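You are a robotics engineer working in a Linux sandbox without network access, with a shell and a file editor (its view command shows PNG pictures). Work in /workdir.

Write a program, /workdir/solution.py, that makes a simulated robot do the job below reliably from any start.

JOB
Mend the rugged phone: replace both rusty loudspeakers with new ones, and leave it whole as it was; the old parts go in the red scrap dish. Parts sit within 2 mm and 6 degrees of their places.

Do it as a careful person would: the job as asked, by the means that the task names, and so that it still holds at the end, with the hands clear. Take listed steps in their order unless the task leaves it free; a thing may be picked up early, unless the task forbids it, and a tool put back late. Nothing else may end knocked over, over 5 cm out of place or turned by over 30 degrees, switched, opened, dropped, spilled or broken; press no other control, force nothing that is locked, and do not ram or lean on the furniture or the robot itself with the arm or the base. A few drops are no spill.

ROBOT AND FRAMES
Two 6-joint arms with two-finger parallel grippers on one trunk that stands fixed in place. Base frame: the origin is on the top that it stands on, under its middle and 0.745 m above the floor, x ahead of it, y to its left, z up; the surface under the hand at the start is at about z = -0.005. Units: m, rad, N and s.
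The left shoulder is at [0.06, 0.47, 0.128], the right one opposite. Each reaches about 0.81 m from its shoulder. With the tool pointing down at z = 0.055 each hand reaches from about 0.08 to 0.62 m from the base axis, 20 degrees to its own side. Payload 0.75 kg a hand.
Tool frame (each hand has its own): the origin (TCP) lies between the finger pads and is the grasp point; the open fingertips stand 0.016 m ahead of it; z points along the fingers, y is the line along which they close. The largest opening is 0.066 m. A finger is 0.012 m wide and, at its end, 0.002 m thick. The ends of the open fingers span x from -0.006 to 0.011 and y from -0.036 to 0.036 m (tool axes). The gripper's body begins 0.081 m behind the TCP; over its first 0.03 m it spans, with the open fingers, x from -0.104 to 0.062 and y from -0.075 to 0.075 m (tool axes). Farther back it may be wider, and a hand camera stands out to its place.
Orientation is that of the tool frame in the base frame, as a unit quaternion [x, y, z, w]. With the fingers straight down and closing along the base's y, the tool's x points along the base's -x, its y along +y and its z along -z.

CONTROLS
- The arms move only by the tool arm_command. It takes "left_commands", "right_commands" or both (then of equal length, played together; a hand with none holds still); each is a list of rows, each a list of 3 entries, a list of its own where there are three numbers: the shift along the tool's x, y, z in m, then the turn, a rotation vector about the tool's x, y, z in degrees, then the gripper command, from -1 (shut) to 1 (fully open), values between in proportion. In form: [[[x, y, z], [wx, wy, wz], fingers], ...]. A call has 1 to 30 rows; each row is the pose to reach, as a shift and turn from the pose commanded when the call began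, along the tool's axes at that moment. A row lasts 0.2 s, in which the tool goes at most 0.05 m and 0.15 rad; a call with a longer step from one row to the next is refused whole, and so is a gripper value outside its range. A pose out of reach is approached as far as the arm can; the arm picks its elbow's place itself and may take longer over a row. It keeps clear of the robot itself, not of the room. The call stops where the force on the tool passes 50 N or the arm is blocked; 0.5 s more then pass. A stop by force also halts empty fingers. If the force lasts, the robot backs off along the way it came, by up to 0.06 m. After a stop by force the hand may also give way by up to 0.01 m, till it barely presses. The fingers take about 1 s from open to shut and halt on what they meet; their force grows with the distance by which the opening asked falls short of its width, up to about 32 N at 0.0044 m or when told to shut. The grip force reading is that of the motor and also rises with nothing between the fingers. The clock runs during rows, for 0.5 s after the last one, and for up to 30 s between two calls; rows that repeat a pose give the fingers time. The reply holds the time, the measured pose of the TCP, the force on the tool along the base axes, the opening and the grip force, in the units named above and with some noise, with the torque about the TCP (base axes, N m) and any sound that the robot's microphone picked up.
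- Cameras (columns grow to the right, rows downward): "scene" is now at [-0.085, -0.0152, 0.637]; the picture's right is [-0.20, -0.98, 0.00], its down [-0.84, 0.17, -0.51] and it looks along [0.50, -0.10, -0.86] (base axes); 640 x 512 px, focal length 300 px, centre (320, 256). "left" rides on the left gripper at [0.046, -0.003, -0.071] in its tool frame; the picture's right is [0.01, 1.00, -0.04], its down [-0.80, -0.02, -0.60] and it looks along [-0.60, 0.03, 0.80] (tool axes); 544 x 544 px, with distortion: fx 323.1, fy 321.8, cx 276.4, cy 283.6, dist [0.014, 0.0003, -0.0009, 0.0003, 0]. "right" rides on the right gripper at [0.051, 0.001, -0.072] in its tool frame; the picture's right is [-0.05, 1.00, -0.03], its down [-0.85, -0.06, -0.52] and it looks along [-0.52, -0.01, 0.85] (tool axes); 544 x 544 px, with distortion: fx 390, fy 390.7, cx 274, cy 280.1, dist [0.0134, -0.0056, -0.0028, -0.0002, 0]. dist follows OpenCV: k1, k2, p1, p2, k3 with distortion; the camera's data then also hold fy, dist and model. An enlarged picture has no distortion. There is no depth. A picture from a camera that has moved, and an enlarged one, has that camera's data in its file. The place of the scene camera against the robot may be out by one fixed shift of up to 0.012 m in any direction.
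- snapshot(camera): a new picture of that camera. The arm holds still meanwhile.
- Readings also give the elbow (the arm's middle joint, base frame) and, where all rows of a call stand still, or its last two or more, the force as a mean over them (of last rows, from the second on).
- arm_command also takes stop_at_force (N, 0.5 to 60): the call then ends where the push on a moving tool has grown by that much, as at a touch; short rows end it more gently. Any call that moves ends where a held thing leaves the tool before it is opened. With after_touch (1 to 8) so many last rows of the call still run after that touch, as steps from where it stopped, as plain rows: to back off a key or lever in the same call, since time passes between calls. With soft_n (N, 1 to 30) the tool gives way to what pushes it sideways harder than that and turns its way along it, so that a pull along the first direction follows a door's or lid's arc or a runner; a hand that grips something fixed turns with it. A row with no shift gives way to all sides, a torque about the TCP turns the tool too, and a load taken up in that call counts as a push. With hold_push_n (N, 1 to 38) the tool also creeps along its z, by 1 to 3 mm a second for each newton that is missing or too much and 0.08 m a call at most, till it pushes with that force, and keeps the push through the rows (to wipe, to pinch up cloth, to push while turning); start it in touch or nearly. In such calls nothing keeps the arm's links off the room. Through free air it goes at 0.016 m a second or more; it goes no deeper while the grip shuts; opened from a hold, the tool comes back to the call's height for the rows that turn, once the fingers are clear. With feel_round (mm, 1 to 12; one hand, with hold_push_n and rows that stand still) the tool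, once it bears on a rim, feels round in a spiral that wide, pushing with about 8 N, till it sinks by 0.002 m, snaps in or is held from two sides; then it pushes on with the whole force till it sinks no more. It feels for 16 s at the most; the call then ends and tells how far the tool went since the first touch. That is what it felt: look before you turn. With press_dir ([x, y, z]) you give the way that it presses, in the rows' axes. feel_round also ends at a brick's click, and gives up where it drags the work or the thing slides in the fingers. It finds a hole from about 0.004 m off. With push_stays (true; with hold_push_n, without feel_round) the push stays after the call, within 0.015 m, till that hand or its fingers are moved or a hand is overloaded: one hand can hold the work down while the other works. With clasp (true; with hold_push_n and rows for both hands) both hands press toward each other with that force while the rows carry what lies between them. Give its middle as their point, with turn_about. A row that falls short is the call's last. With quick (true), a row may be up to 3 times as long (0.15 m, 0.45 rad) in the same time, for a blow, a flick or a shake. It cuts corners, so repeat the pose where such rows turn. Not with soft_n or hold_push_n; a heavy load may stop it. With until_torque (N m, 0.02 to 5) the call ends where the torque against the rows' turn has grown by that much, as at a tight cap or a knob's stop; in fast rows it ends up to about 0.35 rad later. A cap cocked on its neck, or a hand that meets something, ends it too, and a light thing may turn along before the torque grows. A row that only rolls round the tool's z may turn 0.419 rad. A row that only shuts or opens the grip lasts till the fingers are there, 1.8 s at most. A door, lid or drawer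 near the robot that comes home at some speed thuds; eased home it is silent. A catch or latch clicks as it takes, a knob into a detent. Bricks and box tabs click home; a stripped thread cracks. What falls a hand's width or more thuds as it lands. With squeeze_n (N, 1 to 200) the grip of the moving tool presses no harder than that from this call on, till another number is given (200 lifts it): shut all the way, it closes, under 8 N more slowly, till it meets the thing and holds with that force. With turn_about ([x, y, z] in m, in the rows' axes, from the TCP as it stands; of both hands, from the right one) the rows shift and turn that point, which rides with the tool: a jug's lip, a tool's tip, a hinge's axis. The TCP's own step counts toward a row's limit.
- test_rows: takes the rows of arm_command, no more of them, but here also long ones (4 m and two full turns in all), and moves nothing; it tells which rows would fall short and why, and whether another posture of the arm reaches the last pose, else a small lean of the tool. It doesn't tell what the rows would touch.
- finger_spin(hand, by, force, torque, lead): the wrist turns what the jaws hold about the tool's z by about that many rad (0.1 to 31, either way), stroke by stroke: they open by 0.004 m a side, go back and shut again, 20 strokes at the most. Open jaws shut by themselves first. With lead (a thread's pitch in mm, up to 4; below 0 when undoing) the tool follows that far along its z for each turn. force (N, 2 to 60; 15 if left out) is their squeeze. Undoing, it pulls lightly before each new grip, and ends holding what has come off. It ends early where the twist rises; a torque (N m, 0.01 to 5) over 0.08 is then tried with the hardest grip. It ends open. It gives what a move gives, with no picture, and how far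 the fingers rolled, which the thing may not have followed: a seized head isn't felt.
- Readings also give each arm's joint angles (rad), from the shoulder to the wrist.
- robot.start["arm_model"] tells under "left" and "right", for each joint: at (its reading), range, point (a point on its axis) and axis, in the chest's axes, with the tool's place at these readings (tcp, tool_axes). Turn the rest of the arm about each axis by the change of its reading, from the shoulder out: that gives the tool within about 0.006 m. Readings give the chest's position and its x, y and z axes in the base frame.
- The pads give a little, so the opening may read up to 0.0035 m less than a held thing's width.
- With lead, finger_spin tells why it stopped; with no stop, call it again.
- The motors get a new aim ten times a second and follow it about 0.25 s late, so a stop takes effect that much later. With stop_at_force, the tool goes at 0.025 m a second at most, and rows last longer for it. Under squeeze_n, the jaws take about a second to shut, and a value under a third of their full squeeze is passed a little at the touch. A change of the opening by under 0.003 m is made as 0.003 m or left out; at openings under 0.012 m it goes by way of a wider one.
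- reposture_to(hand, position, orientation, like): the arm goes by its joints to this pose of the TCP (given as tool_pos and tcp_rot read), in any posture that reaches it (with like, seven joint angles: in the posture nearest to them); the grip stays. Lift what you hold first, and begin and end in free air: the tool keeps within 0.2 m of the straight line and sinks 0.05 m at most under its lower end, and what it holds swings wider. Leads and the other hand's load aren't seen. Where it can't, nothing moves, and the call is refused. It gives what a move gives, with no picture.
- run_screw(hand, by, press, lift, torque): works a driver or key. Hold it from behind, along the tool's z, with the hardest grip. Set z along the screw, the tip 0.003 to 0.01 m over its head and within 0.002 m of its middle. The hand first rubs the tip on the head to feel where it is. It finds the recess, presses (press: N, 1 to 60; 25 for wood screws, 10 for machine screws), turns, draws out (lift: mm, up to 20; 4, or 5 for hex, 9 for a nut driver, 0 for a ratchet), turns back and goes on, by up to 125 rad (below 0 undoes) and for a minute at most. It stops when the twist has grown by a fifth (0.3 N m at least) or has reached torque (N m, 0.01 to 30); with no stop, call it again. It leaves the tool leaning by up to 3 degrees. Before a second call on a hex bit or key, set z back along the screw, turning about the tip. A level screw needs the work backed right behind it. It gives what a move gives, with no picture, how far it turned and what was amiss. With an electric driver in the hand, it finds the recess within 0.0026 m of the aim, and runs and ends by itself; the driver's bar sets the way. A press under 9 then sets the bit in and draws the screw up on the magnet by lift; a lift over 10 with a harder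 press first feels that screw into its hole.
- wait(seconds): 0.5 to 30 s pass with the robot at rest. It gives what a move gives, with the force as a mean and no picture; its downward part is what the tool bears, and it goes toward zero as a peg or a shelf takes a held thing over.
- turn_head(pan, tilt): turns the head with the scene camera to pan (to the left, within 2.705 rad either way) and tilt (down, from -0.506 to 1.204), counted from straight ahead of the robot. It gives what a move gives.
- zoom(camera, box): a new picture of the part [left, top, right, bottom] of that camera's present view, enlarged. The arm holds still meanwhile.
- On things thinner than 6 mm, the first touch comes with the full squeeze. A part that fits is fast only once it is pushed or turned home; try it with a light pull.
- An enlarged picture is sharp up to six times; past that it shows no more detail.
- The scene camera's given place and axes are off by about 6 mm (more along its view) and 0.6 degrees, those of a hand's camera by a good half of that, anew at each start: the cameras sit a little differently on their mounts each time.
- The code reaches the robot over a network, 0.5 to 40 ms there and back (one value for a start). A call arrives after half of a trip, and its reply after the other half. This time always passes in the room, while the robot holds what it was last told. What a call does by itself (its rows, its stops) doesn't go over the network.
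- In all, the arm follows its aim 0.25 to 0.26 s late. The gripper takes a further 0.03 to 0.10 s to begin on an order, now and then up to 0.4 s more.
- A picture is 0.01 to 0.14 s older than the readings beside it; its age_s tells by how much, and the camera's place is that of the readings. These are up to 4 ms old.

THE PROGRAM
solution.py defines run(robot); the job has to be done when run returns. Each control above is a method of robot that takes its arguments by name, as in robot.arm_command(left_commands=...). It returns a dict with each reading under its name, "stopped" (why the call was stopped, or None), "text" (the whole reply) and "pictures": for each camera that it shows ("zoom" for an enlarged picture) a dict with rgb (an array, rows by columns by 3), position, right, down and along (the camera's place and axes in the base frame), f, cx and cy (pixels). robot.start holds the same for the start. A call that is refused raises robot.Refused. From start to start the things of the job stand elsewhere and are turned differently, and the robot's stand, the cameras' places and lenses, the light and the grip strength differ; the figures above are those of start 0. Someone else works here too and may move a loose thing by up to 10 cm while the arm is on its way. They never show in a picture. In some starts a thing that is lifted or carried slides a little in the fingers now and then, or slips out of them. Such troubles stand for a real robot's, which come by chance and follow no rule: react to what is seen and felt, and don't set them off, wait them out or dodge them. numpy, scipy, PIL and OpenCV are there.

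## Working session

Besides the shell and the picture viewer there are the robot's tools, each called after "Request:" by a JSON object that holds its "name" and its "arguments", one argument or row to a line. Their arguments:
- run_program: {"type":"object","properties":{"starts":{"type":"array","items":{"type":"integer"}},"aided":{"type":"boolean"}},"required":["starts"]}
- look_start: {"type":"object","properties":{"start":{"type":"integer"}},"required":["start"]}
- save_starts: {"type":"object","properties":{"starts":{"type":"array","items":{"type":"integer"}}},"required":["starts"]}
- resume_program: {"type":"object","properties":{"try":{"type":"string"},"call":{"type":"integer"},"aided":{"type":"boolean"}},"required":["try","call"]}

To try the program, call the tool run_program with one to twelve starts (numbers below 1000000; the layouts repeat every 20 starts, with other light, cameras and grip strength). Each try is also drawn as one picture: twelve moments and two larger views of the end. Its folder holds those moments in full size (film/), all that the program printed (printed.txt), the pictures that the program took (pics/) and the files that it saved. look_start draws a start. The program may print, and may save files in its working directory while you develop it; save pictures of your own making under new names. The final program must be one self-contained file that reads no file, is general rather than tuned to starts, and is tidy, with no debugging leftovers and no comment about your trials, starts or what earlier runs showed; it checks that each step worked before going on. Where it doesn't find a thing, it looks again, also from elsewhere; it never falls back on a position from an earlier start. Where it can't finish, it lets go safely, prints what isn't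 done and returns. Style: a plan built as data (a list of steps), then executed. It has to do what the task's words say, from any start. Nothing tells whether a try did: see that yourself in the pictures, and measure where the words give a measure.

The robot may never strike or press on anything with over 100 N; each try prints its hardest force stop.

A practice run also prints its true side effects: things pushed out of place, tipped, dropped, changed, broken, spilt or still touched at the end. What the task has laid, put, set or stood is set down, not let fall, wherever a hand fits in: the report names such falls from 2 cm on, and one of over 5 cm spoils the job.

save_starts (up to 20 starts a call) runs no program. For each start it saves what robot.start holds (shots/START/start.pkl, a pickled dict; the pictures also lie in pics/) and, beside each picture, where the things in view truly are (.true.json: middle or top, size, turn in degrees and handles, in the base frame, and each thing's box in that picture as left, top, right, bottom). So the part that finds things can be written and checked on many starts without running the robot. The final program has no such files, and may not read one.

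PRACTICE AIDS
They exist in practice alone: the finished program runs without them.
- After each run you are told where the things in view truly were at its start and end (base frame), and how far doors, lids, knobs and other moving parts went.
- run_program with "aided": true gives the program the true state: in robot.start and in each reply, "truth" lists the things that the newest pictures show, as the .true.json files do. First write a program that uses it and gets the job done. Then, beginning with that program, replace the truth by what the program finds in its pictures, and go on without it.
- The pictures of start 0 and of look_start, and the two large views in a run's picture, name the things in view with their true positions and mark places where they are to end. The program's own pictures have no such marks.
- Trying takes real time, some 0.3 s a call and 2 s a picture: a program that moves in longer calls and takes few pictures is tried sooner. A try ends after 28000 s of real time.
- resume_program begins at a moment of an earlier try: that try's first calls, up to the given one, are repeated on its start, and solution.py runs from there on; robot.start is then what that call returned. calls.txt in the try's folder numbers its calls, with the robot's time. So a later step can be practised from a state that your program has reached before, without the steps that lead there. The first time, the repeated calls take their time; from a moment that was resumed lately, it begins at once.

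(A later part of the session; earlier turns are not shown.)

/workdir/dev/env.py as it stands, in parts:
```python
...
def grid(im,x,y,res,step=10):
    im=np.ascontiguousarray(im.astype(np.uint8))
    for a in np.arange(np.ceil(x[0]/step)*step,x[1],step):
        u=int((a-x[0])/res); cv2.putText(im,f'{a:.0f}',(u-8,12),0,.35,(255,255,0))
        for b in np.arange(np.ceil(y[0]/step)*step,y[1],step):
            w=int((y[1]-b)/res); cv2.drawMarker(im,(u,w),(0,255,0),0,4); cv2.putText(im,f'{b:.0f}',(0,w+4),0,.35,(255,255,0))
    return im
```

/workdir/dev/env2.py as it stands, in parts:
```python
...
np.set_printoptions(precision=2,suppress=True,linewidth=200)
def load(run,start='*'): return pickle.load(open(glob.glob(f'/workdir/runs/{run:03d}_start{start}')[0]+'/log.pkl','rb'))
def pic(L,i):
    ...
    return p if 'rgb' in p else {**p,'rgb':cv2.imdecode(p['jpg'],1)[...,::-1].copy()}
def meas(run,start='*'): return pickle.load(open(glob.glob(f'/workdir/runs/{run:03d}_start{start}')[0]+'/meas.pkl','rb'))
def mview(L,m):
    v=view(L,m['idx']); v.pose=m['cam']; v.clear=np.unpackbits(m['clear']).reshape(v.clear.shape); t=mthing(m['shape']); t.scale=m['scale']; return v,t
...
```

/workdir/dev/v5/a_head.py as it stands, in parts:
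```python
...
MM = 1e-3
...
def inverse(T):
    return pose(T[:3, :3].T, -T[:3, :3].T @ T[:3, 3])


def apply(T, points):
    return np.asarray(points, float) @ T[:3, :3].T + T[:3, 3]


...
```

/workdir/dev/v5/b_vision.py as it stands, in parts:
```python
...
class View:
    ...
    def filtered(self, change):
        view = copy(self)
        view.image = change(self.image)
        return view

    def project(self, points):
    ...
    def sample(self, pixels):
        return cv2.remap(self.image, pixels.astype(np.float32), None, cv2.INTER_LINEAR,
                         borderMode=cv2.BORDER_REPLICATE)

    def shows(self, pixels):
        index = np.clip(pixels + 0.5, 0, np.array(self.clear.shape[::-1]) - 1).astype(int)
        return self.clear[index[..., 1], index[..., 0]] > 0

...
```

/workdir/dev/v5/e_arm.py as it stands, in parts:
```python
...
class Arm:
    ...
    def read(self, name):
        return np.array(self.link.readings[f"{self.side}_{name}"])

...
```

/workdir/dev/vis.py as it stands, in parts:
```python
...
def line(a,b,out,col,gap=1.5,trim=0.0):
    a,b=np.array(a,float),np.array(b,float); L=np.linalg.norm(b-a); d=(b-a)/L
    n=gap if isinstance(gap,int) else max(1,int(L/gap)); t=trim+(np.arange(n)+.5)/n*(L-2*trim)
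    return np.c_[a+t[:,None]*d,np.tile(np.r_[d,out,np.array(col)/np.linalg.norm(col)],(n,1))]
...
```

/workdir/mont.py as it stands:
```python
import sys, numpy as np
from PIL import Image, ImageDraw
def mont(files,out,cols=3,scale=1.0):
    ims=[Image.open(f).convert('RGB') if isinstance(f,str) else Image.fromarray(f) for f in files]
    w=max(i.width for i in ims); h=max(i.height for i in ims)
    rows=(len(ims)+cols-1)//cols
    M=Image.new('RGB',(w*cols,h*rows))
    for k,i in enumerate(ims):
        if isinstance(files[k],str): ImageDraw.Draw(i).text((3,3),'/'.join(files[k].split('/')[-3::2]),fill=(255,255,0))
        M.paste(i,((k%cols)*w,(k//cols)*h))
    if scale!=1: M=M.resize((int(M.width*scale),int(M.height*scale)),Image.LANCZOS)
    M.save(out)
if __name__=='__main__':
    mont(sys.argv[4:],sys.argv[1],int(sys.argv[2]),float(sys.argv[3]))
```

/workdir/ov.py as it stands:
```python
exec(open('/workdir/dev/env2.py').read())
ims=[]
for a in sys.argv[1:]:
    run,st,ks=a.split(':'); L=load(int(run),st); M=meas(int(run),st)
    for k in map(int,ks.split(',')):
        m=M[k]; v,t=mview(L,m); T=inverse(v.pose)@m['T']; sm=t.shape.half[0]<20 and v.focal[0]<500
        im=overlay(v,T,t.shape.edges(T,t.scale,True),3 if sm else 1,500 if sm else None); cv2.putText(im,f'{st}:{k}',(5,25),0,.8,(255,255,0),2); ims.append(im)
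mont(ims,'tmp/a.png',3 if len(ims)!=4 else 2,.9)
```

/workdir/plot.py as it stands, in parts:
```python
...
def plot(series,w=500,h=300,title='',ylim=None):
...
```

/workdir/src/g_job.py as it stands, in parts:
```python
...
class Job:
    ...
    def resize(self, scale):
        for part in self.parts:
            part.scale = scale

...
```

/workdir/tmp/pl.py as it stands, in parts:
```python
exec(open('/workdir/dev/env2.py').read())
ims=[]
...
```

```bash
cd /workdir && W=150 ./tr 48 123 | grep -v '^[0-9]* c[0-9]' | awk '/scrap 1/{f=1} /fit_speaker/{f=0} f' | grep -v 'PHONE\|settle' | head -90; echo; W=150 ./tr 48 121 | grep -B8 SETBACK
```

```text
94 == scrap 1
97 m24 scene DISH 0.93 [0 0.3 -0.7 2.2 -0.1 0 ]
98 m25 scene RUSTY 1.0 [0.1 -9.8 15.4 -0.2 0.3 0.3]
99 m26 scene RUSTY 1.0 [0.3 9.7 15.5 0.1 0.1 0.2]
99 - pick_up right rusty loudspeaker 0 32
103 m27 right RUSTY 1.0 [-1.9 12.2 2.8 0.7 0.8 0.3]
106 m28 right RUSTY 0.96 [1.7 0.7 1.7 -0.6 -1.2 -0.2]
110 m29 right RUSTY 0.97 [0.6 0.7 -0.2 0.2 -0.2 0.1]
113 m30 right RUSTY 0.97 [0.1 0.6 0.4 0 0.2 0 ]
114 grasp w 0.0272 of 28.2 hold [0.3 -0.5 0.5 0.2 -0.1 -0.1] head 0 lean 32 q [ 1.1 0.7 1.2 0.5 0.9 -1.1]
116 m31 right RUSTY 0.98 [0.3 -0.5 1. -0.1 -0.2 0 ]
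121 m32 right RUSTY 1.0 [0.1 0 0 0.1 0.1 0.1]
121 m33 right DISH 0.94 [12.1 -6.8 -3.5 0.4 -1.3 1. ]
134 lower 37.4/2 36.1/1 33.9/2 31.6/2 28.8/1 27.6/3 26.3/2 23.7/2 22.3/2 20.8/2 20.8/5 20.7/8
137 == scrap 1
143 m35 scene DISH 0.93 [-11.3 6.3 3.4 1.9 -0.1 -1. ]
144 m36 scene RUSTY 1.0 [0.9 -9.6 15.6 -0.2 0.3 -0.1]
145 m37 scene RUSTY 1.0 [0.3 -8.1 15.3 0.3 1.3 -1.4]
145 == scrap 2
148 m39 scene DISH 0.93 [0 0 -0.2 2.1 0 0 ]
149 m40 scene RUSTY 1.0 [0.9 -9.5 15.3 -0.2 0.1 -0.1]
150 m41 scene RUSTY 1.0 [7.3 1.9 12.7 -0.4 1.8 0.1]
150 - pick_up left rusty loudspeaker 0 0
153 m42 left RUSTY 1.0 [8.9 -19.3 0.1 1.4 -0.8 6. ]
156 m43 left RUSTY 1.0 [-3.5 -1. -2.2 -1. -1. 0 ]
159 m44 left RUSTY 0.97 [-1.1 2.1 0.3 0.3 1.2 0.2]
162 m45 left RUSTY 0.96 [0.3 0.5 0 0.3 -0.5 0.1]
163 grasp w 0.0272 of 28.2 hold [0.8 -0.2 -0.7 0.3 0.5 0.1] head 0 lean 0 q [ 1. 0.2 2. 0.1 1. -0.2]
165 m46 left RUSTY 0.97 [-0.1 -0.2 0.4 -0.1 0.2 0 ]
165 - lay_down left 
179 lower 38.9/1 36.1/1 35.5/2 34.2/2 31.9/2 30.0/2 28.1/2 27.6/7 27.6/11
182 == scrap 2
187 m48 scene DISH 0.95 [0.1 0 0.4 1.9 -0.1 0 ]
188 m49 scene RUSTY 1.0 [-5.1 5.2 14.3 -1.5 0.1 -6.3]
189 m50 scene RUSTY 1.0 [8.7 2.2 15. 0.1 1.4 -0.1]
189 - pick_up right rusty loudspeaker 180 0
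194 m51 right RUSTY 1.0 [0.9 -4.4 4.6 1.4 1.7 0.4]
197 m52 right RUSTY 0.01 [1.3 1.3 0 24. -19.2 -4.9]
197 SETBACK the rusty loudspeaker is not where it was
199 == scrap 2
205 m54 scene DISH 0.93 [0.1 0 0 2. -0.2 0 ]
206 m55 scene RUSTY 0.01 [0 4.1 -5.2 18.6 -24.8 19.8]
208 m57 scene RUSTY 1.0 [-0.4 -1.6 4. 2. 0.9 -2.1]
209 m58 scene RUSTY 1.0 [7.2 2. 12.5 -0.3 1.8 0.1]
209 - pick_up left rusty loudspeaker 0 0
214 m59 left RUSTY 1.0 [11.6 -12.2 -0.8 -1.8 1.2 5.2]
217 m60 left RUSTY 1.0 [-2.5 -1.2 -1.6 -0.1 -1.1 -0.1]
221 m61 left RUSTY 1.0 [-0.6 1.7 0.2 0 -0.2 0.4]
224 m62 left RUSTY 1.0 [0.1 0.4 0.1 -0.2 0.2 -0.2]
225 grasp w 0.0272 of 28.2 hold [0.4 -0.9 0.1 -0.2 0 -0.1] head 0 lean 0 q [ 1.3 0.7 1.2 0.1 1.2 -0.4]
227 m63 left RUSTY 1.0 [-1.1 -0.9 0.2 -0.2 0.3 0.2]
227 - lay_down left 
240 lower 36.8/1 35.5/1 33.6/2 31.7/2 29.5/2 27.6/3 26.9/4 26.9/7
243 == scrap 2
248 m65 scene DISH 0.91 [-0.2 0.2 -0.6 2.2 -0.2 0 ]
249 m66 scene RUSTY 1.0 [8.4 7.6 5.1 -0.6 -1.8 -6. ]
250 m67 scene RUSTY 1.0 [7.3 1.9 12.7 -0.2 1.8 0 ]
250 - pick_up right rusty loudspeaker 0 0
254 m68 right RUSTY 1.0 [-5.9 -1.1 1. 0 -0.6 0.4]
257 m69 right RUSTY 1.0 [-1.2 0 -0.3 0.1 -0.8 0.3]
260 m70 right RUSTY 1.0 [-0.8 -0.1 0 0.1 0 0 ]
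264 m71 right RUSTY 1.0 [-0.5 0.1 0.4 -0.2 0.4 0.1]
266 m72 right RUSTY 1.0 [-0.2 -0.1 -0.3 -0.2 0 0 ]
267 grasp w 0.0272 of 28.2 hold [-0.3 0.6 -0.4 -0.6 -0.2 0 ] head 0 lean 0 q [1.3 0.7 1.2 -0.1 1.2 1.4]
269 m73 right RUSTY 1.0 [1. 0.6 0.1 0.6 -0.1 0 ]
271 !! [] stopped in row 7 (right hand): the held thing left the tool; the commanded pose is now the measured one
271 SETBACK stopped in row 7 (right hand): the held thing left the tool; the commanded pose is now the measured one
273 == scrap 2
277 m75 scene DISH 0.95 [0.1 -0.2 0.6 1.9 -0.1 0.1]
278 m76 scene RUSTY 0.3 [29.7 35.9 -31.1 0.4 1.5 5.7]
282 m84 scene RUSTY 0.53 [-31.1 6.6 52.8 9. 8.5 4.9]
289 m136 scene RUSTY 0.09 [-1.6 4.3 -0.5 19.1 -17. 4.9]
289 m137 scene RUSTY1 0.5 [12.1 -3.4 7. -23.2 -5.3 -5.4]
289 m138 scene RUSTY2 0.58 [7. -2.3 1.6 0 -0.2 -4.6]
290 m141 scene RUSTY 0.3 [7.4 -4.6 -17.7 5.1 -5.8 2.6]
290 m142 scene RUSTY1 0.45 [-6.4 -1.8 -1.6 5.8 -1.1 5.9]
290 m143 scene RUSTY2 0.41 [3.7 -0.5 10.9 -0.7 -0.4 9. ]
291 m149 scene RUSTY 0.35 [6.9 -23.9 2.6 35.4 8.7 0.2]
291 m150 scene RUSTY1 0.47 [10.9 -35.6 -57.3 25.8 -11.2 -0.6]
291 m151 scene RUSTY2 0.52 [-1. 17.9 29. 0 0 -4.3]
292 m158 scene RUSTY 0.29 [3.7 -1.7 -14.8 -36. -28. -35.8]
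292 m159 scene RUSTY1 0.61 [-14.8 -70.3 -81.4 -29.3 -19.6 69.6]
292 m160 scene RUSTY2 0.33 [21.3 1.7 34.7 0.3 0.4 44.8]
293 m175 scene RUSTY 0.21 [3.2 3.1 -2.2 -21. -7.2 4.1]
293 m176 scene RUSTY1 0.55 [0.1 -3.4 -5.8 -9.5 48.6 0.9]
293 m177 scene RUSTY2 0.28 [2. -2.5 -3.3 -1.2 0 0.1]
294 m179 scene RUSTY 0.21 [-1.2 8.3 -4.4 -7. 3.5 8.4]
294 m180 scene RUSTY1 0.43 [1.9 1.9 -6.4 9.6 -41.5 4. ]
294 m181 scene RUSTY2 0.55 [6.2 -4.7 -17.5 -0.5 -0.3 3.3]
295 m186 scene RUSTY 0.33 [4.3 -10.8 0.9 -22.1 21.2 -14.4]

187 == scrap 2
192 m47 scene PHONE 0.99 [-1.2 3.8 -5.7 0.3 -0.2 0 ]
193 m48 scene DISH 0.98 [0.3 -0.4 -0.6 4.9 -1.3 0 ]
194 m49 scene RUSTY 1.0 [-1.8 3.4 -13.1 0.2 0.5 -8.7]
195 m50 scene RUSTY 1.0 [-1.2 2.4 3.5 0.9 -0.1 0.2]
195 - pick_up right rusty loudspeaker 180 0
199 m51 right RUSTY 1.0 [9.3 2.6 -5.3 0 0.3 -3.9]
202 m52 right RUSTY 0.14 [1.4 5.2 -2.1 -23.4 -15.6 -12.9]
202 SETBACK the rusty loudspeaker is not where it was
```

```bash
cd /workdir && python3 ov.py 48:131:34,135,150,151,306,375,504,652 48:123:76; W=150 ./tr 48 123 | grep -v '^[0-9]* c[0-9]' | awk '$1>295{f=1} /fit_speaker/{exit} f' | grep -v 'PHONE\|settle' | tail -24
```

```text
358 m304 scene RUSTY2 0.72 [-23.7 -32. 21.7 0.6 0.9 -5.5]
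359 m306 scene RUSTY 0.44 [7.1 -1.8 8.6 -4.3 -27.2 10 ]
359 m307 scene RUSTY1 0.73 [27.4 6.2 41.6 -9. -28.7 15.9]
359 m308 scene RUSTY2 0.69 [25.1 6.2 39.5 -0.8 -0.5 6.1]
360 m310 scene RUSTY 0.09 [-1.7 1.9 -0.4 5.9 4.9 -9.6]
360 m311 scene RUSTY1 0.54 [8.5 -1.7 23.1 7.8 14. -15.7]
360 m312 scene RUSTY2 0.51 [-5.7 -0.5 0.4 -0.7 -0.6 -18.1]
361 m314 scene RUSTY 0.25 [-3.9 -1.6 2.9 -22.9 16.2 -9.4]
361 m315 scene RUSTY1 0.47 [-36.4 -11.1 -52.1 -8.3 -3.8 -18.8]
361 m316 scene RUSTY2 0.76 [14.1 -44.1 22.1 0.8 0.8 -25.3]
362 m335 scene RUSTY 0.34 [9.6 15. 50.4 -2.6 21.3 -37.7]
362 m336 scene RUSTY1 0.67 [-4.7 -28.1 -42.1 11.4 -9.6 -31.7]
362 m337 scene RUSTY2 0.63 [14.4 26.8 42.7 0.5 0.7 -33.9]
363 m340 scene RUSTY 0.34 [7. -13.1 -5.2 -2. 7.3 -4.9]
363 m341 scene RUSTY1 0.49 [-1.8 -2.4 -2.7 20.2 -20.9 -3.3]
363 m342 scene RUSTY2 0.54 [1.6 -1.9 -4.1 -0.4 0.1 -4. ]
364 m344 scene RUSTY 0.34 [5.5 -14.2 -3.2 6.6 7.8 -32.9]
364 m345 scene RUSTY1 0.51 [8.9 24.9 35.6 12. 1.1 -31. ]
364 m346 scene RUSTY2 0.51 [14.2 29. 47.9 0.3 0 -34.3]
364 - peer 
367 m376 left RUSTY 0.52 [-1.1 6.7 -1.4 -7.1 -16.6 17.7]
367 m377 left RUSTY1 0.66 [2.1 -1.5 0.7 38.3 1.7 -29.5]
367 m378 left RUSTY2 0.87 [-0.6 -1.4 -1.4 0 0 4.6]
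368 m379 scene RUSTY 1.0 [8.8 2.1 15.1 0.1 1.4 0 ]
```

View /workdir/tmp/a.png

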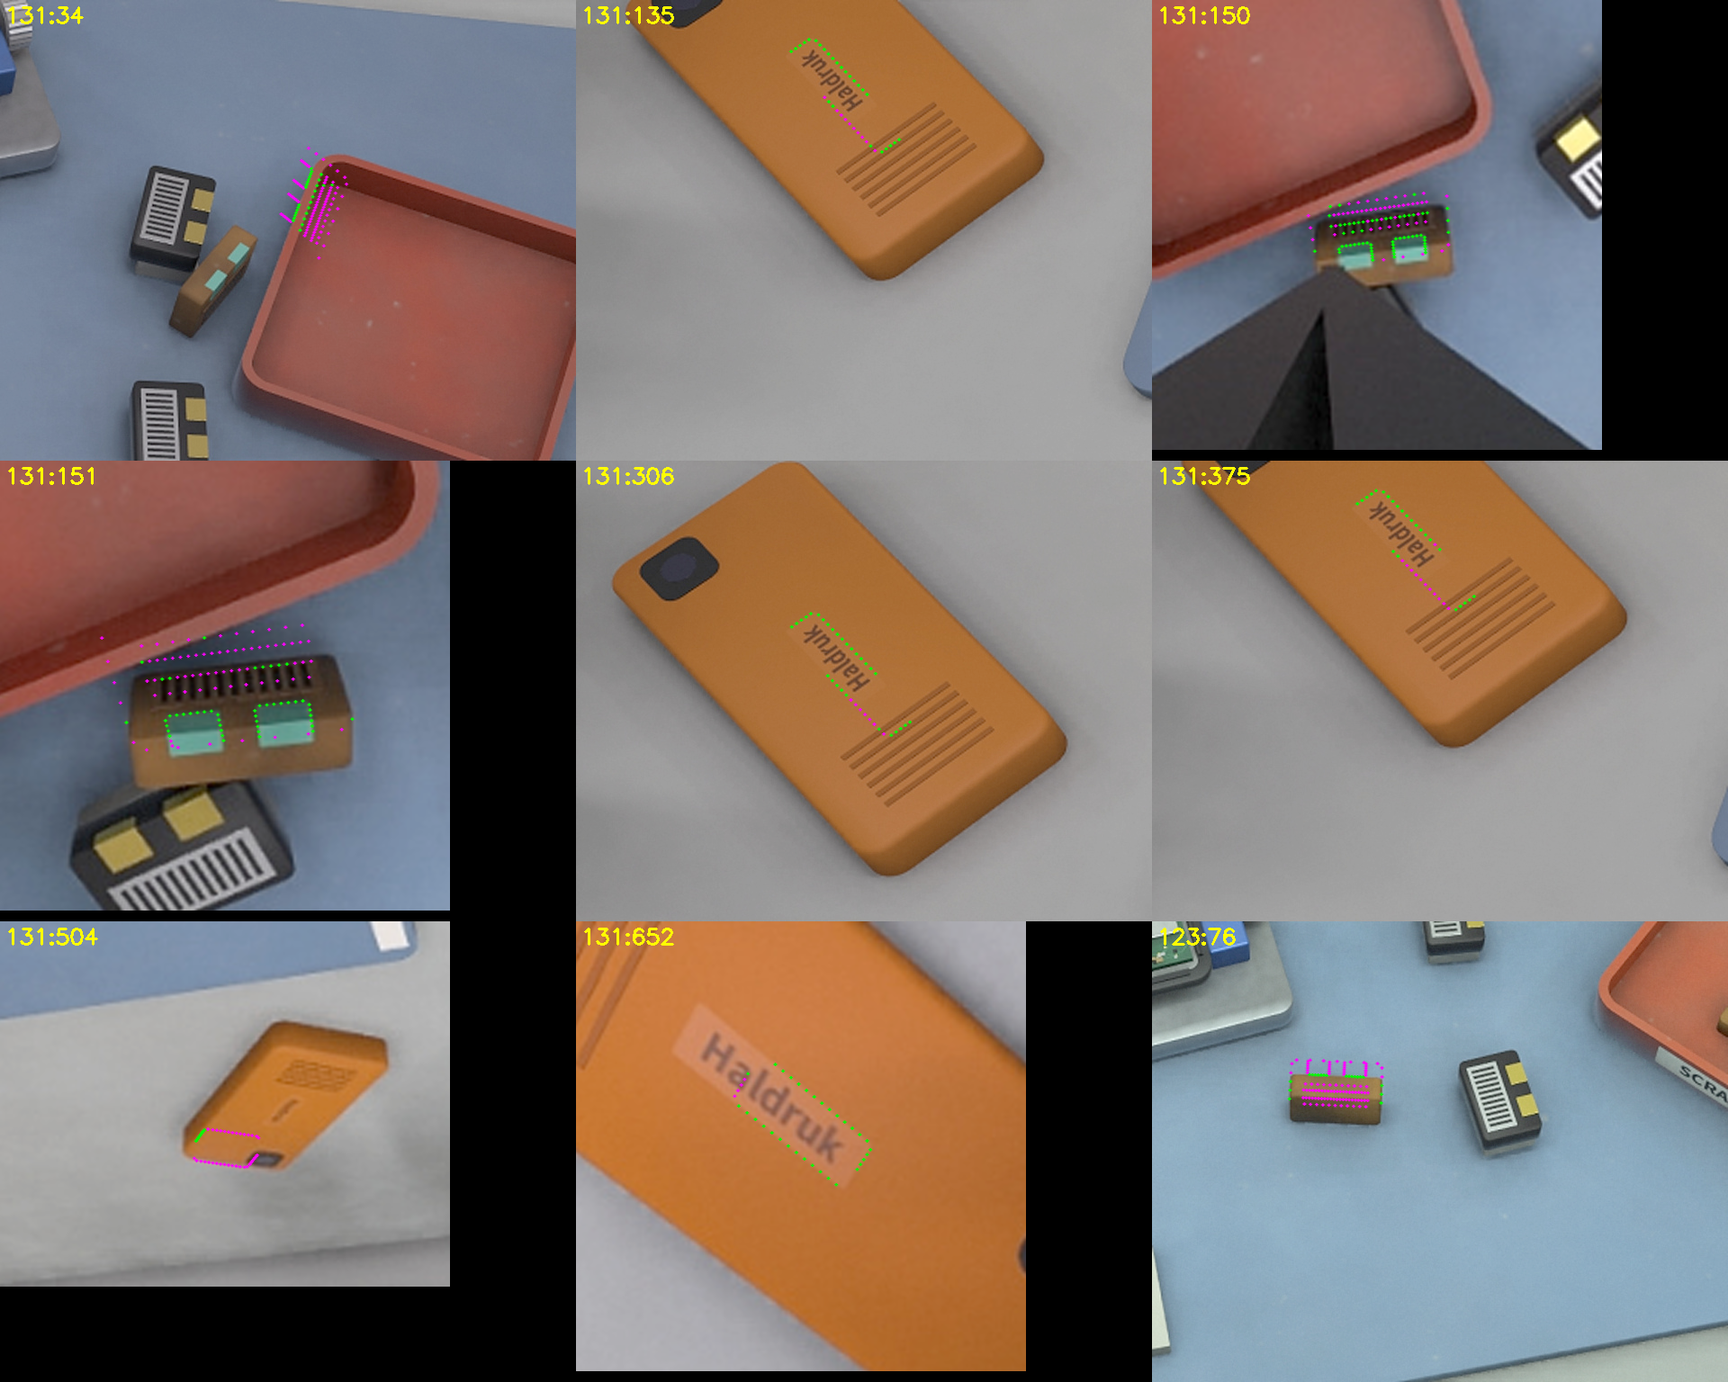

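```bash
cd /workdir && cat tmp/pl.py; cat tmp/falsep.py; cat > tmp/col2.py <<'E'
exec(open('/workdir/dev/env2.py').read())
import matplotlib; matplotlib.use('Agg'); import matplotlib.pyplot as plt
R={}
for d in sorted(glob.glob('runs/04[2578]_*')):
    if not os.path.exists(d+'/meas.pkl'): continue
    L=pickle.load(open(d+'/log.pkl','rb')); M=pickle.load(open(d+'/meas.pkl','rb')); done=set()
    for m in M:
        cam=L[m['idx']][1].get('camera')
        if m['q']<.95 or (m['shape'],cam) in done or m['shape'] not in('RUSTY','COVER','DISH','NEW'): continue
        done.add((m['shape'],cam)); v,t=mview(L,m); T=inverse(v.pose)@m['T']
        P={'RUSTY':{'rust':[(x,y,8) for x in(-6,-3,0,3,6) for y in(-13.4,13.4)]+[(7,0,8)]},'NEW':{'black':[(x,y,8) for x in(-6,-3,0,3,6) for y in(-13.4,13.4)]+[(7,0,8)]},'COVER':{'cover':[(x,y,12) for x in(-20,0,20) for y in(-20,20)]},'DISH':{'dish':[(x,y,3) for x in(-30,0,30) for y in(-30,30)]}}[m['shape']]
        for k,p in P.items():
            uv=v.project(apply(T,np.array(p)*t.scale*MM)); uv=uv[v.shows(uv)]
            if len(uv)>2: R.setdefault(k,[]).append((d,cam,np.median(v.sample(uv[None])[0],0)))
pickle.dump(R,open('tmp/cols.pkl','wb'))
f,a=plt.subplots(1,2,figsize=(14,7))
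for k,c in(('rust','brown'),('cover','orange'),('dish','r'),('black','k')):
    C=np.array([x[2] for x in R[k]]); r,y=-np.diff(np.log(C+10)).T; a[0].plot(r,y,'.',color=c); a[1].plot(r,C[:,0],'.',color=c)
    print(k,np.percentile(C,[0,5,50,95,100],axis=0).round().tolist())
a[0].grid();a[1].grid(); plt.tight_layout(); plt.savefig('tmp/a.png',dpi=80)
E
python3 tmp/col2.py
```

```text
exec(open('/workdir/dev/env2.py').read())
ims=[]
for a in sys.argv[1:]:
    run,st,ks=a.split(':'); L=load(int(run),st); M=meas(int(run),st)
    for k in map(int,ks.split(',')):
        m=M[k]; v,t=mview(L,m); T,q=t.measure(v,m['guess'],m['span'],*m['a'][:1]); print(st,k,m['shape'],'%.2f -> %.2f'%(m['q'],q),(T[:3,3]*1e3).round(1),T[:3,2],round(np.degrees(np.arctan2(T[1,0],T[0,0]))))
        T=inverse(v.pose)@T; f=v.filtered(t.shape.enhance); f.rgb=(.5*v.rgb+.9*f.image if t.shape.enhance is rustiness else v.rgb); sm=v.focal[0]<500
        im=overlay(f,T,t.shape.edges(T,t.scale,True),2,400); cv2.putText(im,f'{st}:{k} {q:.2f}',(5,25),0,.8,(255,255,0),2); ims.append(im)
mont(ims,'tmp/a.png',4,.9)
exec(open('/workdir/dev/env2.py').read())
ims=[]
for d in sorted(glob.glob('runs/045_start*')):
    run,st=int(d[5:8]),d.split('start')[1]; L=load(run,st); best=[]
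    zs=[i for i,l in enumerate(L) if l[0]=='zoom']; zs=zs[3:9:2]+zs[-8:-4:2] if st!='115' else [z for z in zs if z>136][:9]
    for i in zs:
        v=view(L,i); ray=v.pose[:3,:3]@np.r_[(np.array(v.clear.shape[::-1])/2-v.centre)/v.focal,1]; mid=pose(position=v.pose[:3,3]-ray*v.pose[2,3]/ray[2])
        for n in 'NEW','RUSTY':
            t=mthing(n)
            for g in (g for p in t.postures()[2:] for g in t.candidates(v,mid,110,*p)):
                T,q=t.measure(v,g,35); best.append((round(float(q),2),n[0],t.shapes.index(t.shape),round(T[2,3]*1e3)))
                if q>.6: T=inverse(v.pose)@T; im=overlay(v,T,t.shape.edges(T,t.scale,True),1,300); cv2.putText(im,f'{st} {best[-1]}',(5,25),0,.6,(255,255,0),2); ims.append((n,im))
    print(run,st,sorted(best)[::-1][:5],flush=True)
mont([i for n,i in sorted(ims,key=lambda x:x[0])][:24],'tmp/a.png',6,.8)Traceback (most recent call last):
  File "/workdir/tmp/col2.py", line 2, in <module>
    import matplotlib; matplotlib.use('Agg'); import matplotlib.pyplot as plt
    ^^^^^^^^^^^^^^^^^
ModuleNotFoundError: No module named 'matplotlib'
```

View /workdir/tmp/a.png

```text
The path /workdir/tmp/a.png does not exist. Please provide a valid path.
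```

```bash
cd /workdir && python3 - <<'E'
s=open('tmp/col2.py').read()
s=s.replace("import matplotlib; matplotlib.use('Agg'); import matplotlib.pyplot as plt\n","")
s=s[:s.index('f,a=plt')]+'''im=np.full((520,1100,3),255,np.uint8)
for g in np.arange(0,1.3,.2):
    for o in(50,600): cv2.line(im,(o+int(g*400),0),(o+int(g*400),520),(200,200,200))
    cv2.line(im,(0,470-int(g*380)),(550,470-int(g*380)),(200,200,200))
for g in range(0,260,50): cv2.line(im,(560,515-2*g),(1100,515-2*g),(200,200,200))
for k,c in(('rust',(0,140,0)),('cover',(0,160,255)),('dish',(0,0,255)),('black',(0,0,0))):
    C=np.array([x[2] for x in R[k]]); r,y=-np.diff(np.log(C+10)).T
    for a,b,cc,x in zip(r,y,C,R[k]):
        w=-1 if x[1]=='scene' else 1
        cv2.circle(im,(50+int(a*400),470-int(b*380)),3,c,w); cv2.circle(im,(600+int(a*400),515-int(2*cc[0])),3,c,w)
        if x[0][-3:] in('123','131','115') and k=='rust': print(x,round(a,2),round(b,2))
    print(k,np.percentile(C,[0,5,50,95,100],axis=0).round().tolist())
cv2.imwrite('tmp/a.png',im)
'''
open('tmp/col2.py','w').write(s)
E
python3 tmp/col2.py
```

```text
('runs/045_start115', 'scene', array([94.91, 60.03, 32.  ], dtype=float32)) 0.4 0.51
('runs/045_start115', 'right', array([95.61, 63.28, 35.94], dtype=float32)) 0.37 0.47
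('runs/045_start115', 'left', array([92.75, 56.66, 31.61], dtype=float32)) 0.43 0.47
('runs/047_start115', 'scene', array([95.94, 60.22, 33.9 ], dtype=float32)) 0.41 0.47
('runs/047_start115', 'left', array([90.18, 54.59, 31.1 ], dtype=float32)) 0.44 0.45
('runs/048_start123', 'scene', array([130.25,  96.83,  50.31], dtype=float32)) 0.27 0.57
('runs/048_start123', 'right', array([125.92,  90.34,  42.12], dtype=float32)) 0.3 0.66
('runs/048_start123', 'left', array([115.29,  75.39,  46.74], dtype=float32)) 0.38 0.41
('runs/048_start131', 'scene', array([99.71, 69.36, 43.51], dtype=float32)) 0.32 0.39
('runs/048_start131', 'right', array([95.42, 62.92, 38.54], dtype=float32)) 0.37 0.41
rust [[62.0, 42.0, 19.0], [74.0, 45.0, 26.0], [91.0, 61.0, 37.0], [120.0, 77.0, 49.0], [130.0, 97.0, 58.0]]
cover [[105.0, 51.0, 12.0], [136.0, 68.0, 15.0], [169.0, 85.0, 31.0], [210.0, 104.0, 44.0], [238.0, 123.0, 54.0]]
dish [[79.0, 32.0, 30.0], [84.0, 38.0, 33.0], [114.0, 50.0, 46.0], [144.0, 71.0, 65.0], [154.0, 89.0, 82.0]]
black [[19.0, 20.0, 19.0], [23.0, 23.0, 24.0], [30.0, 30.0, 31.0], [42.0, 40.0, 41.0], [46.0, 47.0, 50.0]]
```

View /workdir/tmp/a.png

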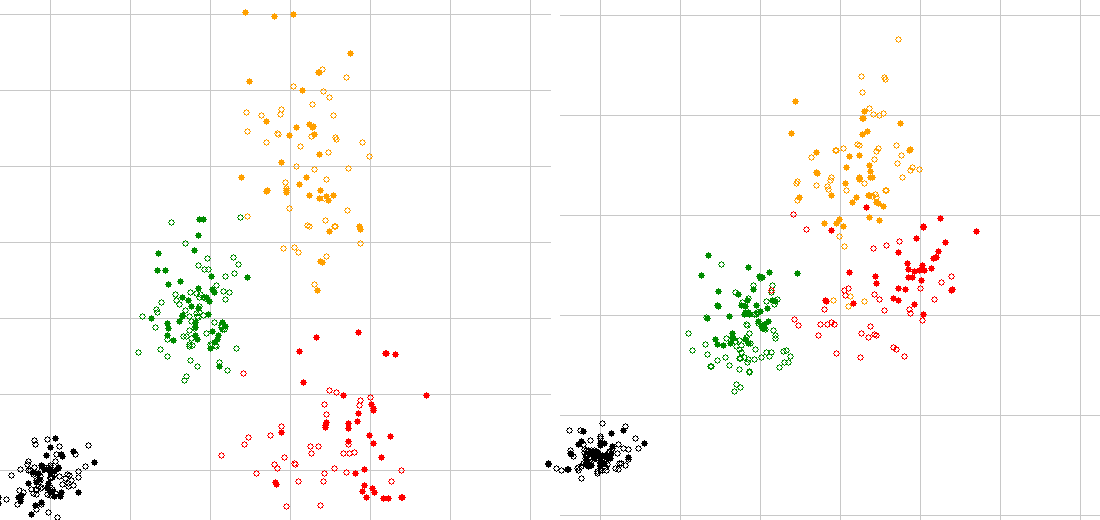

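```bash
cd /workdir && cat > tmp/fl.py <<'E'
exec(open('/workdir/dev/env2.py').read())
ims=[]
for a in sys.argv[1:]:
    run,st,ks=a.split(':'); L=load(int(run),st); M=meas(int(run),st)
    for k in map(int,ks.split(',')):
        m=M[k]; v,t=mview(L,m); f=v.filtered(rustiness)
        for im in v.rgb,np.uint8(np.clip(f.image*2.5,0,255)): ims.append(cv2.resize(im,(400,int(400*im.shape[0]/im.shape[1]))))
mont(ims,'tmp/a.png',4,.9)
E
python3 tmp/fl.py 48:131:34,153,135 48:123:76,84,136; awk '$1>=276 && $1<=289' runs/048_start123/trace.txt | cut -c1-110 | grep 'RUSTY[12]' | head -20;  grep -n 'pick_up\|grasp\|lower\|==' runs/048_start123/trace.txt | sed -n 22,34p | cut -c1-150
```

```text
288     c132 scene RUSTY1 0.05 [ 25.5  -2.4 -51.1   0.8  -2.4   5.2]
288     c133 scene RUSTY1 0.05 [ 20.8  -6.9 -31.   12.2 -10.3 -28.4]
288     c134 scene RUSTY1 0.34 [-30.9   3.8 -45.1   5.9  -4.6 -17.3]
288     c135 scene RUSTY1 0.51 [23.7 -0.2 40.8 -0.7 -0.5 -7.7]
289     m137 scene RUSTY1 0.5 [ 12.1  -3.4   7.  -23.2  -5.3  -5.4]
289     m138 scene RUSTY2 0.58 [ 7.  -2.3  1.6 -0.  -0.2 -4.6]
289     c139 scene RUSTY1 0.37 [ 1.2 -2.4  3.2  0.4  0.3 -7.5]
289     c140 scene RUSTY1 0.57 [ 0.  -1.7 -3.7 -0.2 -0.7  3.4]
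111:243 == scrap 2
116:250 - pick_up right rusty loudspeaker 0 0
125:267    grasp w 0.0272 of 28.2 hold [-0.3  0.6 -0.4 -0.6 -0.2  0. ] head 0 lean 0 q [ 1.3  0.7  1.2 -0.1  1.2  1.4]
129:273 == scrap 2
281:300 - pick_up right rusty loudspeaker 0 0
292:322    grasp w 0.0272 of 28.2 hold [-0.2 -1.   0.5  0.4  1.2 -0.3] head 0 lean 0 q [ 1.3  0.6  1.3 -0.1  1.2  1.3]
294:337    lower 40.4/2 38.1/2 35.1/1 33.0/2 31.4/2 30.2/6 30.2/8
295:340 == scrap 2
445:368 == fit_speaker 1
449:372 - pick_up left new loudspeaker 0 8
456:384    grasp w 0.0272 of 28.2 hold [-0.2 -0.7 -0.8 -0.1  0.3 -0.2] head 0 lean 8 q [ 1.1  0.7  1.2  0.1  1.1 -0.3]
469:403    lower 53.7/2 53.5/2 52.5/4 52.4/11
480:420    lower 58.5/2 55.8/3 53.6/2 52.1/6 51.9/10
```

View /workdir/tmp/a.png

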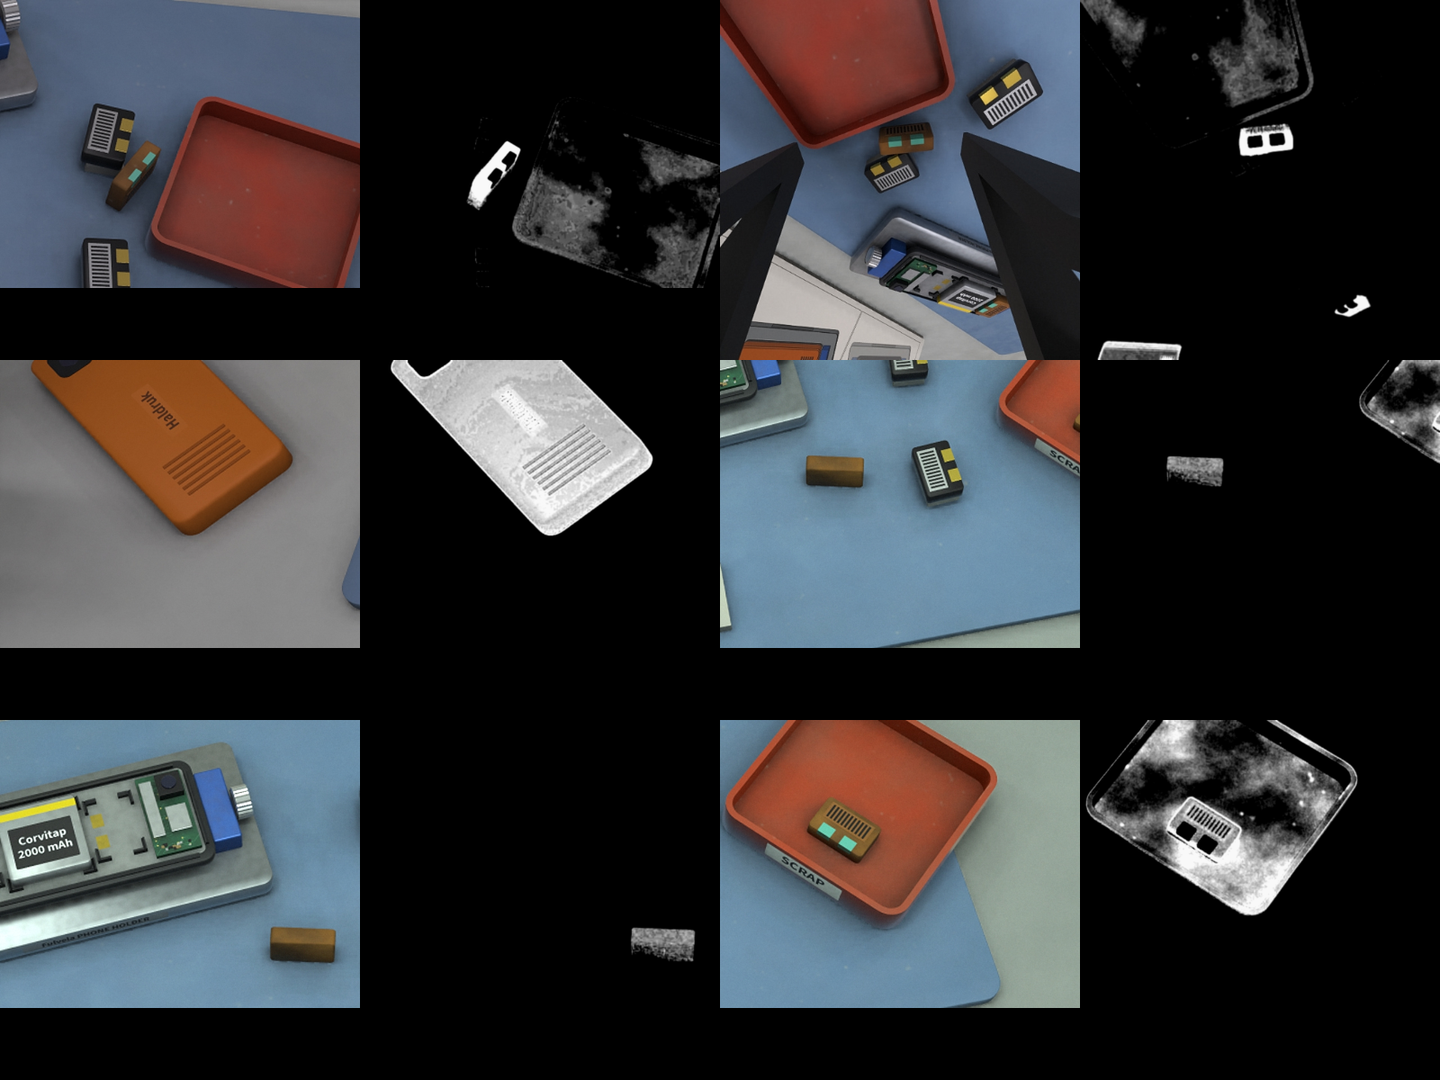

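```bash
cd /workdir && W=150 ./tr 48 131 | grep -v '^[0-9]* c[0-9]' | grep -B7 'SETBACK stopped.*force' | cut -c1-130; cat > tmp/dz.py <<'E'
exec(open('/workdir/dev/env2.py').read())
Z={}
for d in sorted(glob.glob('runs/04[2578]_*')):
    if not os.path.exists(d+'/meas.pkl') or d.endswith('48_start131'): continue
    for m in pickle.load(open(d+'/meas.pkl','rb')):
        if m['q']>.85 and 'effort' not in m['kw']: Z.setdefault((m['shape'],m['span'],'scene' if m['cam'][2,3]>.5 else 'hand'),[]).append((m['T']-m['guess'])[2,3]*1e3)
for k,v in sorted(Z.items()): print(k,len(v),np.percentile(v,[0,1,50,99,100]).round(1))
E
python3 tmp/dz.py
```

```text
410 m1275 right RUSTY1 0.44 [-3.4 -6.2 -21.9 -9.3 3.5 -8.7]
410 m1276 right RUSTY2 1.0 [-11.8 45.3 32.2 0 0.1 -2. ]
410 - pick_up left rusty loudspeaker 180 0
414 m1277 left RUSTY 0.5 [17.4 -19.3 7.3 -6.8 47.9 -0.4]
414 m1278 left RUSTY1 0.02 [-1.3 0.1 -0.6 -3.1 -39.6 3.6]
414 m1279 left RUSTY2 0.82 [22. -20.1 -36.8 -0.1 -1. 0 ]
416 !! [] stopped in row 5 (left hand): the force on the tool passed its limit at 63 N (the readings are from after the stop); the
416 SETBACK stopped in row 5 (left hand): the force on the tool passed its limit at 63 N (the readings are from after the stop); t
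--
441 m1411 right RUSTY1 0.7 [-11.4 -40.6 -16. -3.1 -7.2 -12.9]
441 m1412 right RUSTY2 0.48 [61.8 56.7 15. 0 0 -29.4]
441 m1415 right RUSTY 0.42 [-21.3 25.5 7.1 -22.7 -38.7 -35.1]
441 m1416 right RUSTY1 0.24 [15.7 -1.4 -2.9 -12.1 -38. -15.7]
441 m1417 right RUSTY2 0.7 [-43.2 -9.6 14.9 -0.7 -0.4 5. ]
441 - pick_up left rusty loudspeaker 0 0
445 !! [] stopped in row 3 (left hand): the force on the tool passed its limit at 65 N (the readings are from after the stop); the
445 SETBACK stopped in row 3 (left hand): the force on the tool passed its limit at 65 N (the readings are from after the stop); t
--
486 - peer 
489 m1657 right RUSTY 0.55 [-1.1 -14.2 1.2 -15.3 -1.8 13.7]
489 m1667 right RUSTY 0.54 [42.2 12.4 -10.5 -17.2 -6.3 37.1]
489 m1668 right RUSTY1 0.74 [44.9 -2.1 -11.4 12.1 -16.9 20.5]
489 m1669 right RUSTY2 0.74 [0.5 5.9 -0.8 -0.3 0.7 27.7]
489 - pick_up left rusty loudspeaker 0 0
491 !! [] stopped in row 3 (left hand): the force on the tool passed its limit at 60 N (the readings are from after the stop); the
491 SETBACK stopped in row 3 (left hand): the force on the tool passed its limit at 60 N (the readings are from after the stop); t
('COVER', 8, 'hand') 294 [-4.  -3.1  0.   1.8  2.6]
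('COVER', 10, 'hand') 385 [-2.7 -2.1  0.   3.6  4.7]
('COVER', 35, 'hand') 104 [-19.6 -13.1  -2.3  11.5  12.3]
('COVER', 35, 'scene') 203 [-63.3 -25.6   0.5  78.7  83.2]
('DISH', 35, 'hand') 77 [-14.5 -10.6   2.7   9.3   9.4]
('DISH', 35, 'scene') 268 [-72.9 -65.3  -0.3   7.6  21.8]
('NEW', 8, 'hand') 477 [-2.8 -2.5  0.   1.   1.7]
('NEW', 10, 'hand') 541 [-3.7 -2.7 -0.   2.6  5.9]
('NEW', 35, 'hand') 115 [-7.7 -6.5  0.9 11.6 15.4]
('NEW', 35, 'scene') 472 [-36.  -17.3  15.8  34.5  37.9]
('NEW1', 10, 'hand') 13 [-0.5 -0.5  0.2  0.5  0.6]
('NEW1', 35, 'hand') 9 [-7.7 -7.6  0.5  4.6  4.7]
('NEW1', 35, 'scene') 9 [-4.2 -4.   0.4  9.8 10. ]
('NEW2', 10, 'hand') 7 [-0.  -0.   0.4  1.8  1.8]
('NEW2', 35, 'hand') 9 [-2.8 -2.8  0.3 13.7 13.9]
('NEW2', 35, 'scene') 5 [ 0.4  0.4  1.8 10.1 10.4]
('PHONE', 10, 'hand') 496 [-3.9 -2.5 -0.   2.6  5.4]
('PHONE', 35, 'hand') 103 [-12.7  -7.7   2.8  12.8  13.6]
('PHONE', 35, 'scene') 507 [-14.7 -10.    9.3  25.5  25.7]
('RUSTY', 8, 'hand') 198 [-3.  -1.8  0.   1.7  2.5]
('RUSTY', 10, 'hand') 396 [-3.  -2.  -0.   1.3 13.7]
('RUSTY', 35, 'hand') 127 [-8.1 -7.8  0.7  9.6  9.8]
('RUSTY', 35, 'scene') 424 [-37.4 -30.4  14.3  34.8  35.9]
('RUSTY1', 10, 'hand') 6 [-0.8 -0.8 -0.1  0.3  0.3]
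('RUSTY1', 35, 'hand') 7 [-13.7 -13.4   0.2  11.   11. ]
('RUSTY1', 35, 'scene') 12 [-45.2 -44.6  -8.5  27.5  31.2]
('RUSTY2', 35, 'hand') 3 [-11.5 -11.4  -6.8  -1.5  -1.4]
```

```bash
cd /workdir && python3 - <<'E'
import pickle,numpy as np
np.set_printoptions(precision=2,suppress=True,linewidth=200)
R=pickle.load(open('tmp/cols.pkl','rb'))
ch=lambda c:complex(*-np.diff(np.log(c+10)))
ru={x[:2]:ch(x[2]) for x in R['rust']}
for k in 'cover','dish','black':
    z=np.array([ch(x[2])/ru[x[:2]] for x in R[k] if x[:2] in ru])
    print(k,'real',np.percentile(z.real,[0,5,50,95,100]),'imag',np.percentile(z.imag,[0,5,50,95,100]),'ang',np.percentile(np.angle(z,deg=1),[0,5,50,95,100]),'score',np.percentile(z.real-2.2*abs(z.imag),[50,95,100]))
E
grep -n "View(\|enhance\|filtered" src/*
```

```text
cover real [1.41 1.62 1.89 2.2  2.25] imag [-0.17 -0.06  0.12  0.38  0.44] ang [-7.01 -1.98  3.66  9.87 11.35] score [1.61 1.85 1.98]
dish real [0.55 0.64 0.98 1.19 1.24] imag [-1.18 -1.14 -0.9  -0.66 -0.46] ang [-57.16 -51.35 -42.67 -34.47 -30.31] score [-0.99 -0.5  -0.25]
black real [-0.33 -0.24 -0.05  0.12  0.16] imag [-0.26 -0.14 -0.02  0.11  0.17] ang [-178.34 -170.45  -34.51  169.59  177.67] score [-0.16  0.04  0.09]
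src/b_vision.py:41:    def filtered(self, change):
src/b_vision.py:204:                 enhance=np.asarray):
src/b_vision.py:209:        self.enhance = enhance  # makes it stand out in a picture
src/c_shapes.py:47:NEW_TOPPLED, RUSTY_TOPPLED = toppled(BLACK, NOT_BLUE), toppled(STEEL, LIGHT, enhance=rustiness)
src/d_things.py:60:        view, guess = view.filtered(self.shape.enhance), inverse(view.pose) @ guess
src/d_things.py:104:        enhanced, headings = view.filtered(shape.enhance), range(0, 180 if shape.plain else 360, 10)
src/d_things.py:105:        for T in enhanced.spot(inverse(view.pose) @ middle, shape, self.scale, radius * MM, headings, tilts,
src/e_arm.py:307:        return View(self.link.call("snapshot", camera=self.side)["pictures"][self.side])
src/f_scene.py:13:        self.overview = View(self.link.call("snapshot", camera="scene")["pictures"]["scene"])
src/f_scene.py:22:        view = View(self.link.call("zoom", camera="scene", box=box)["pictures"]["zoom"])
```

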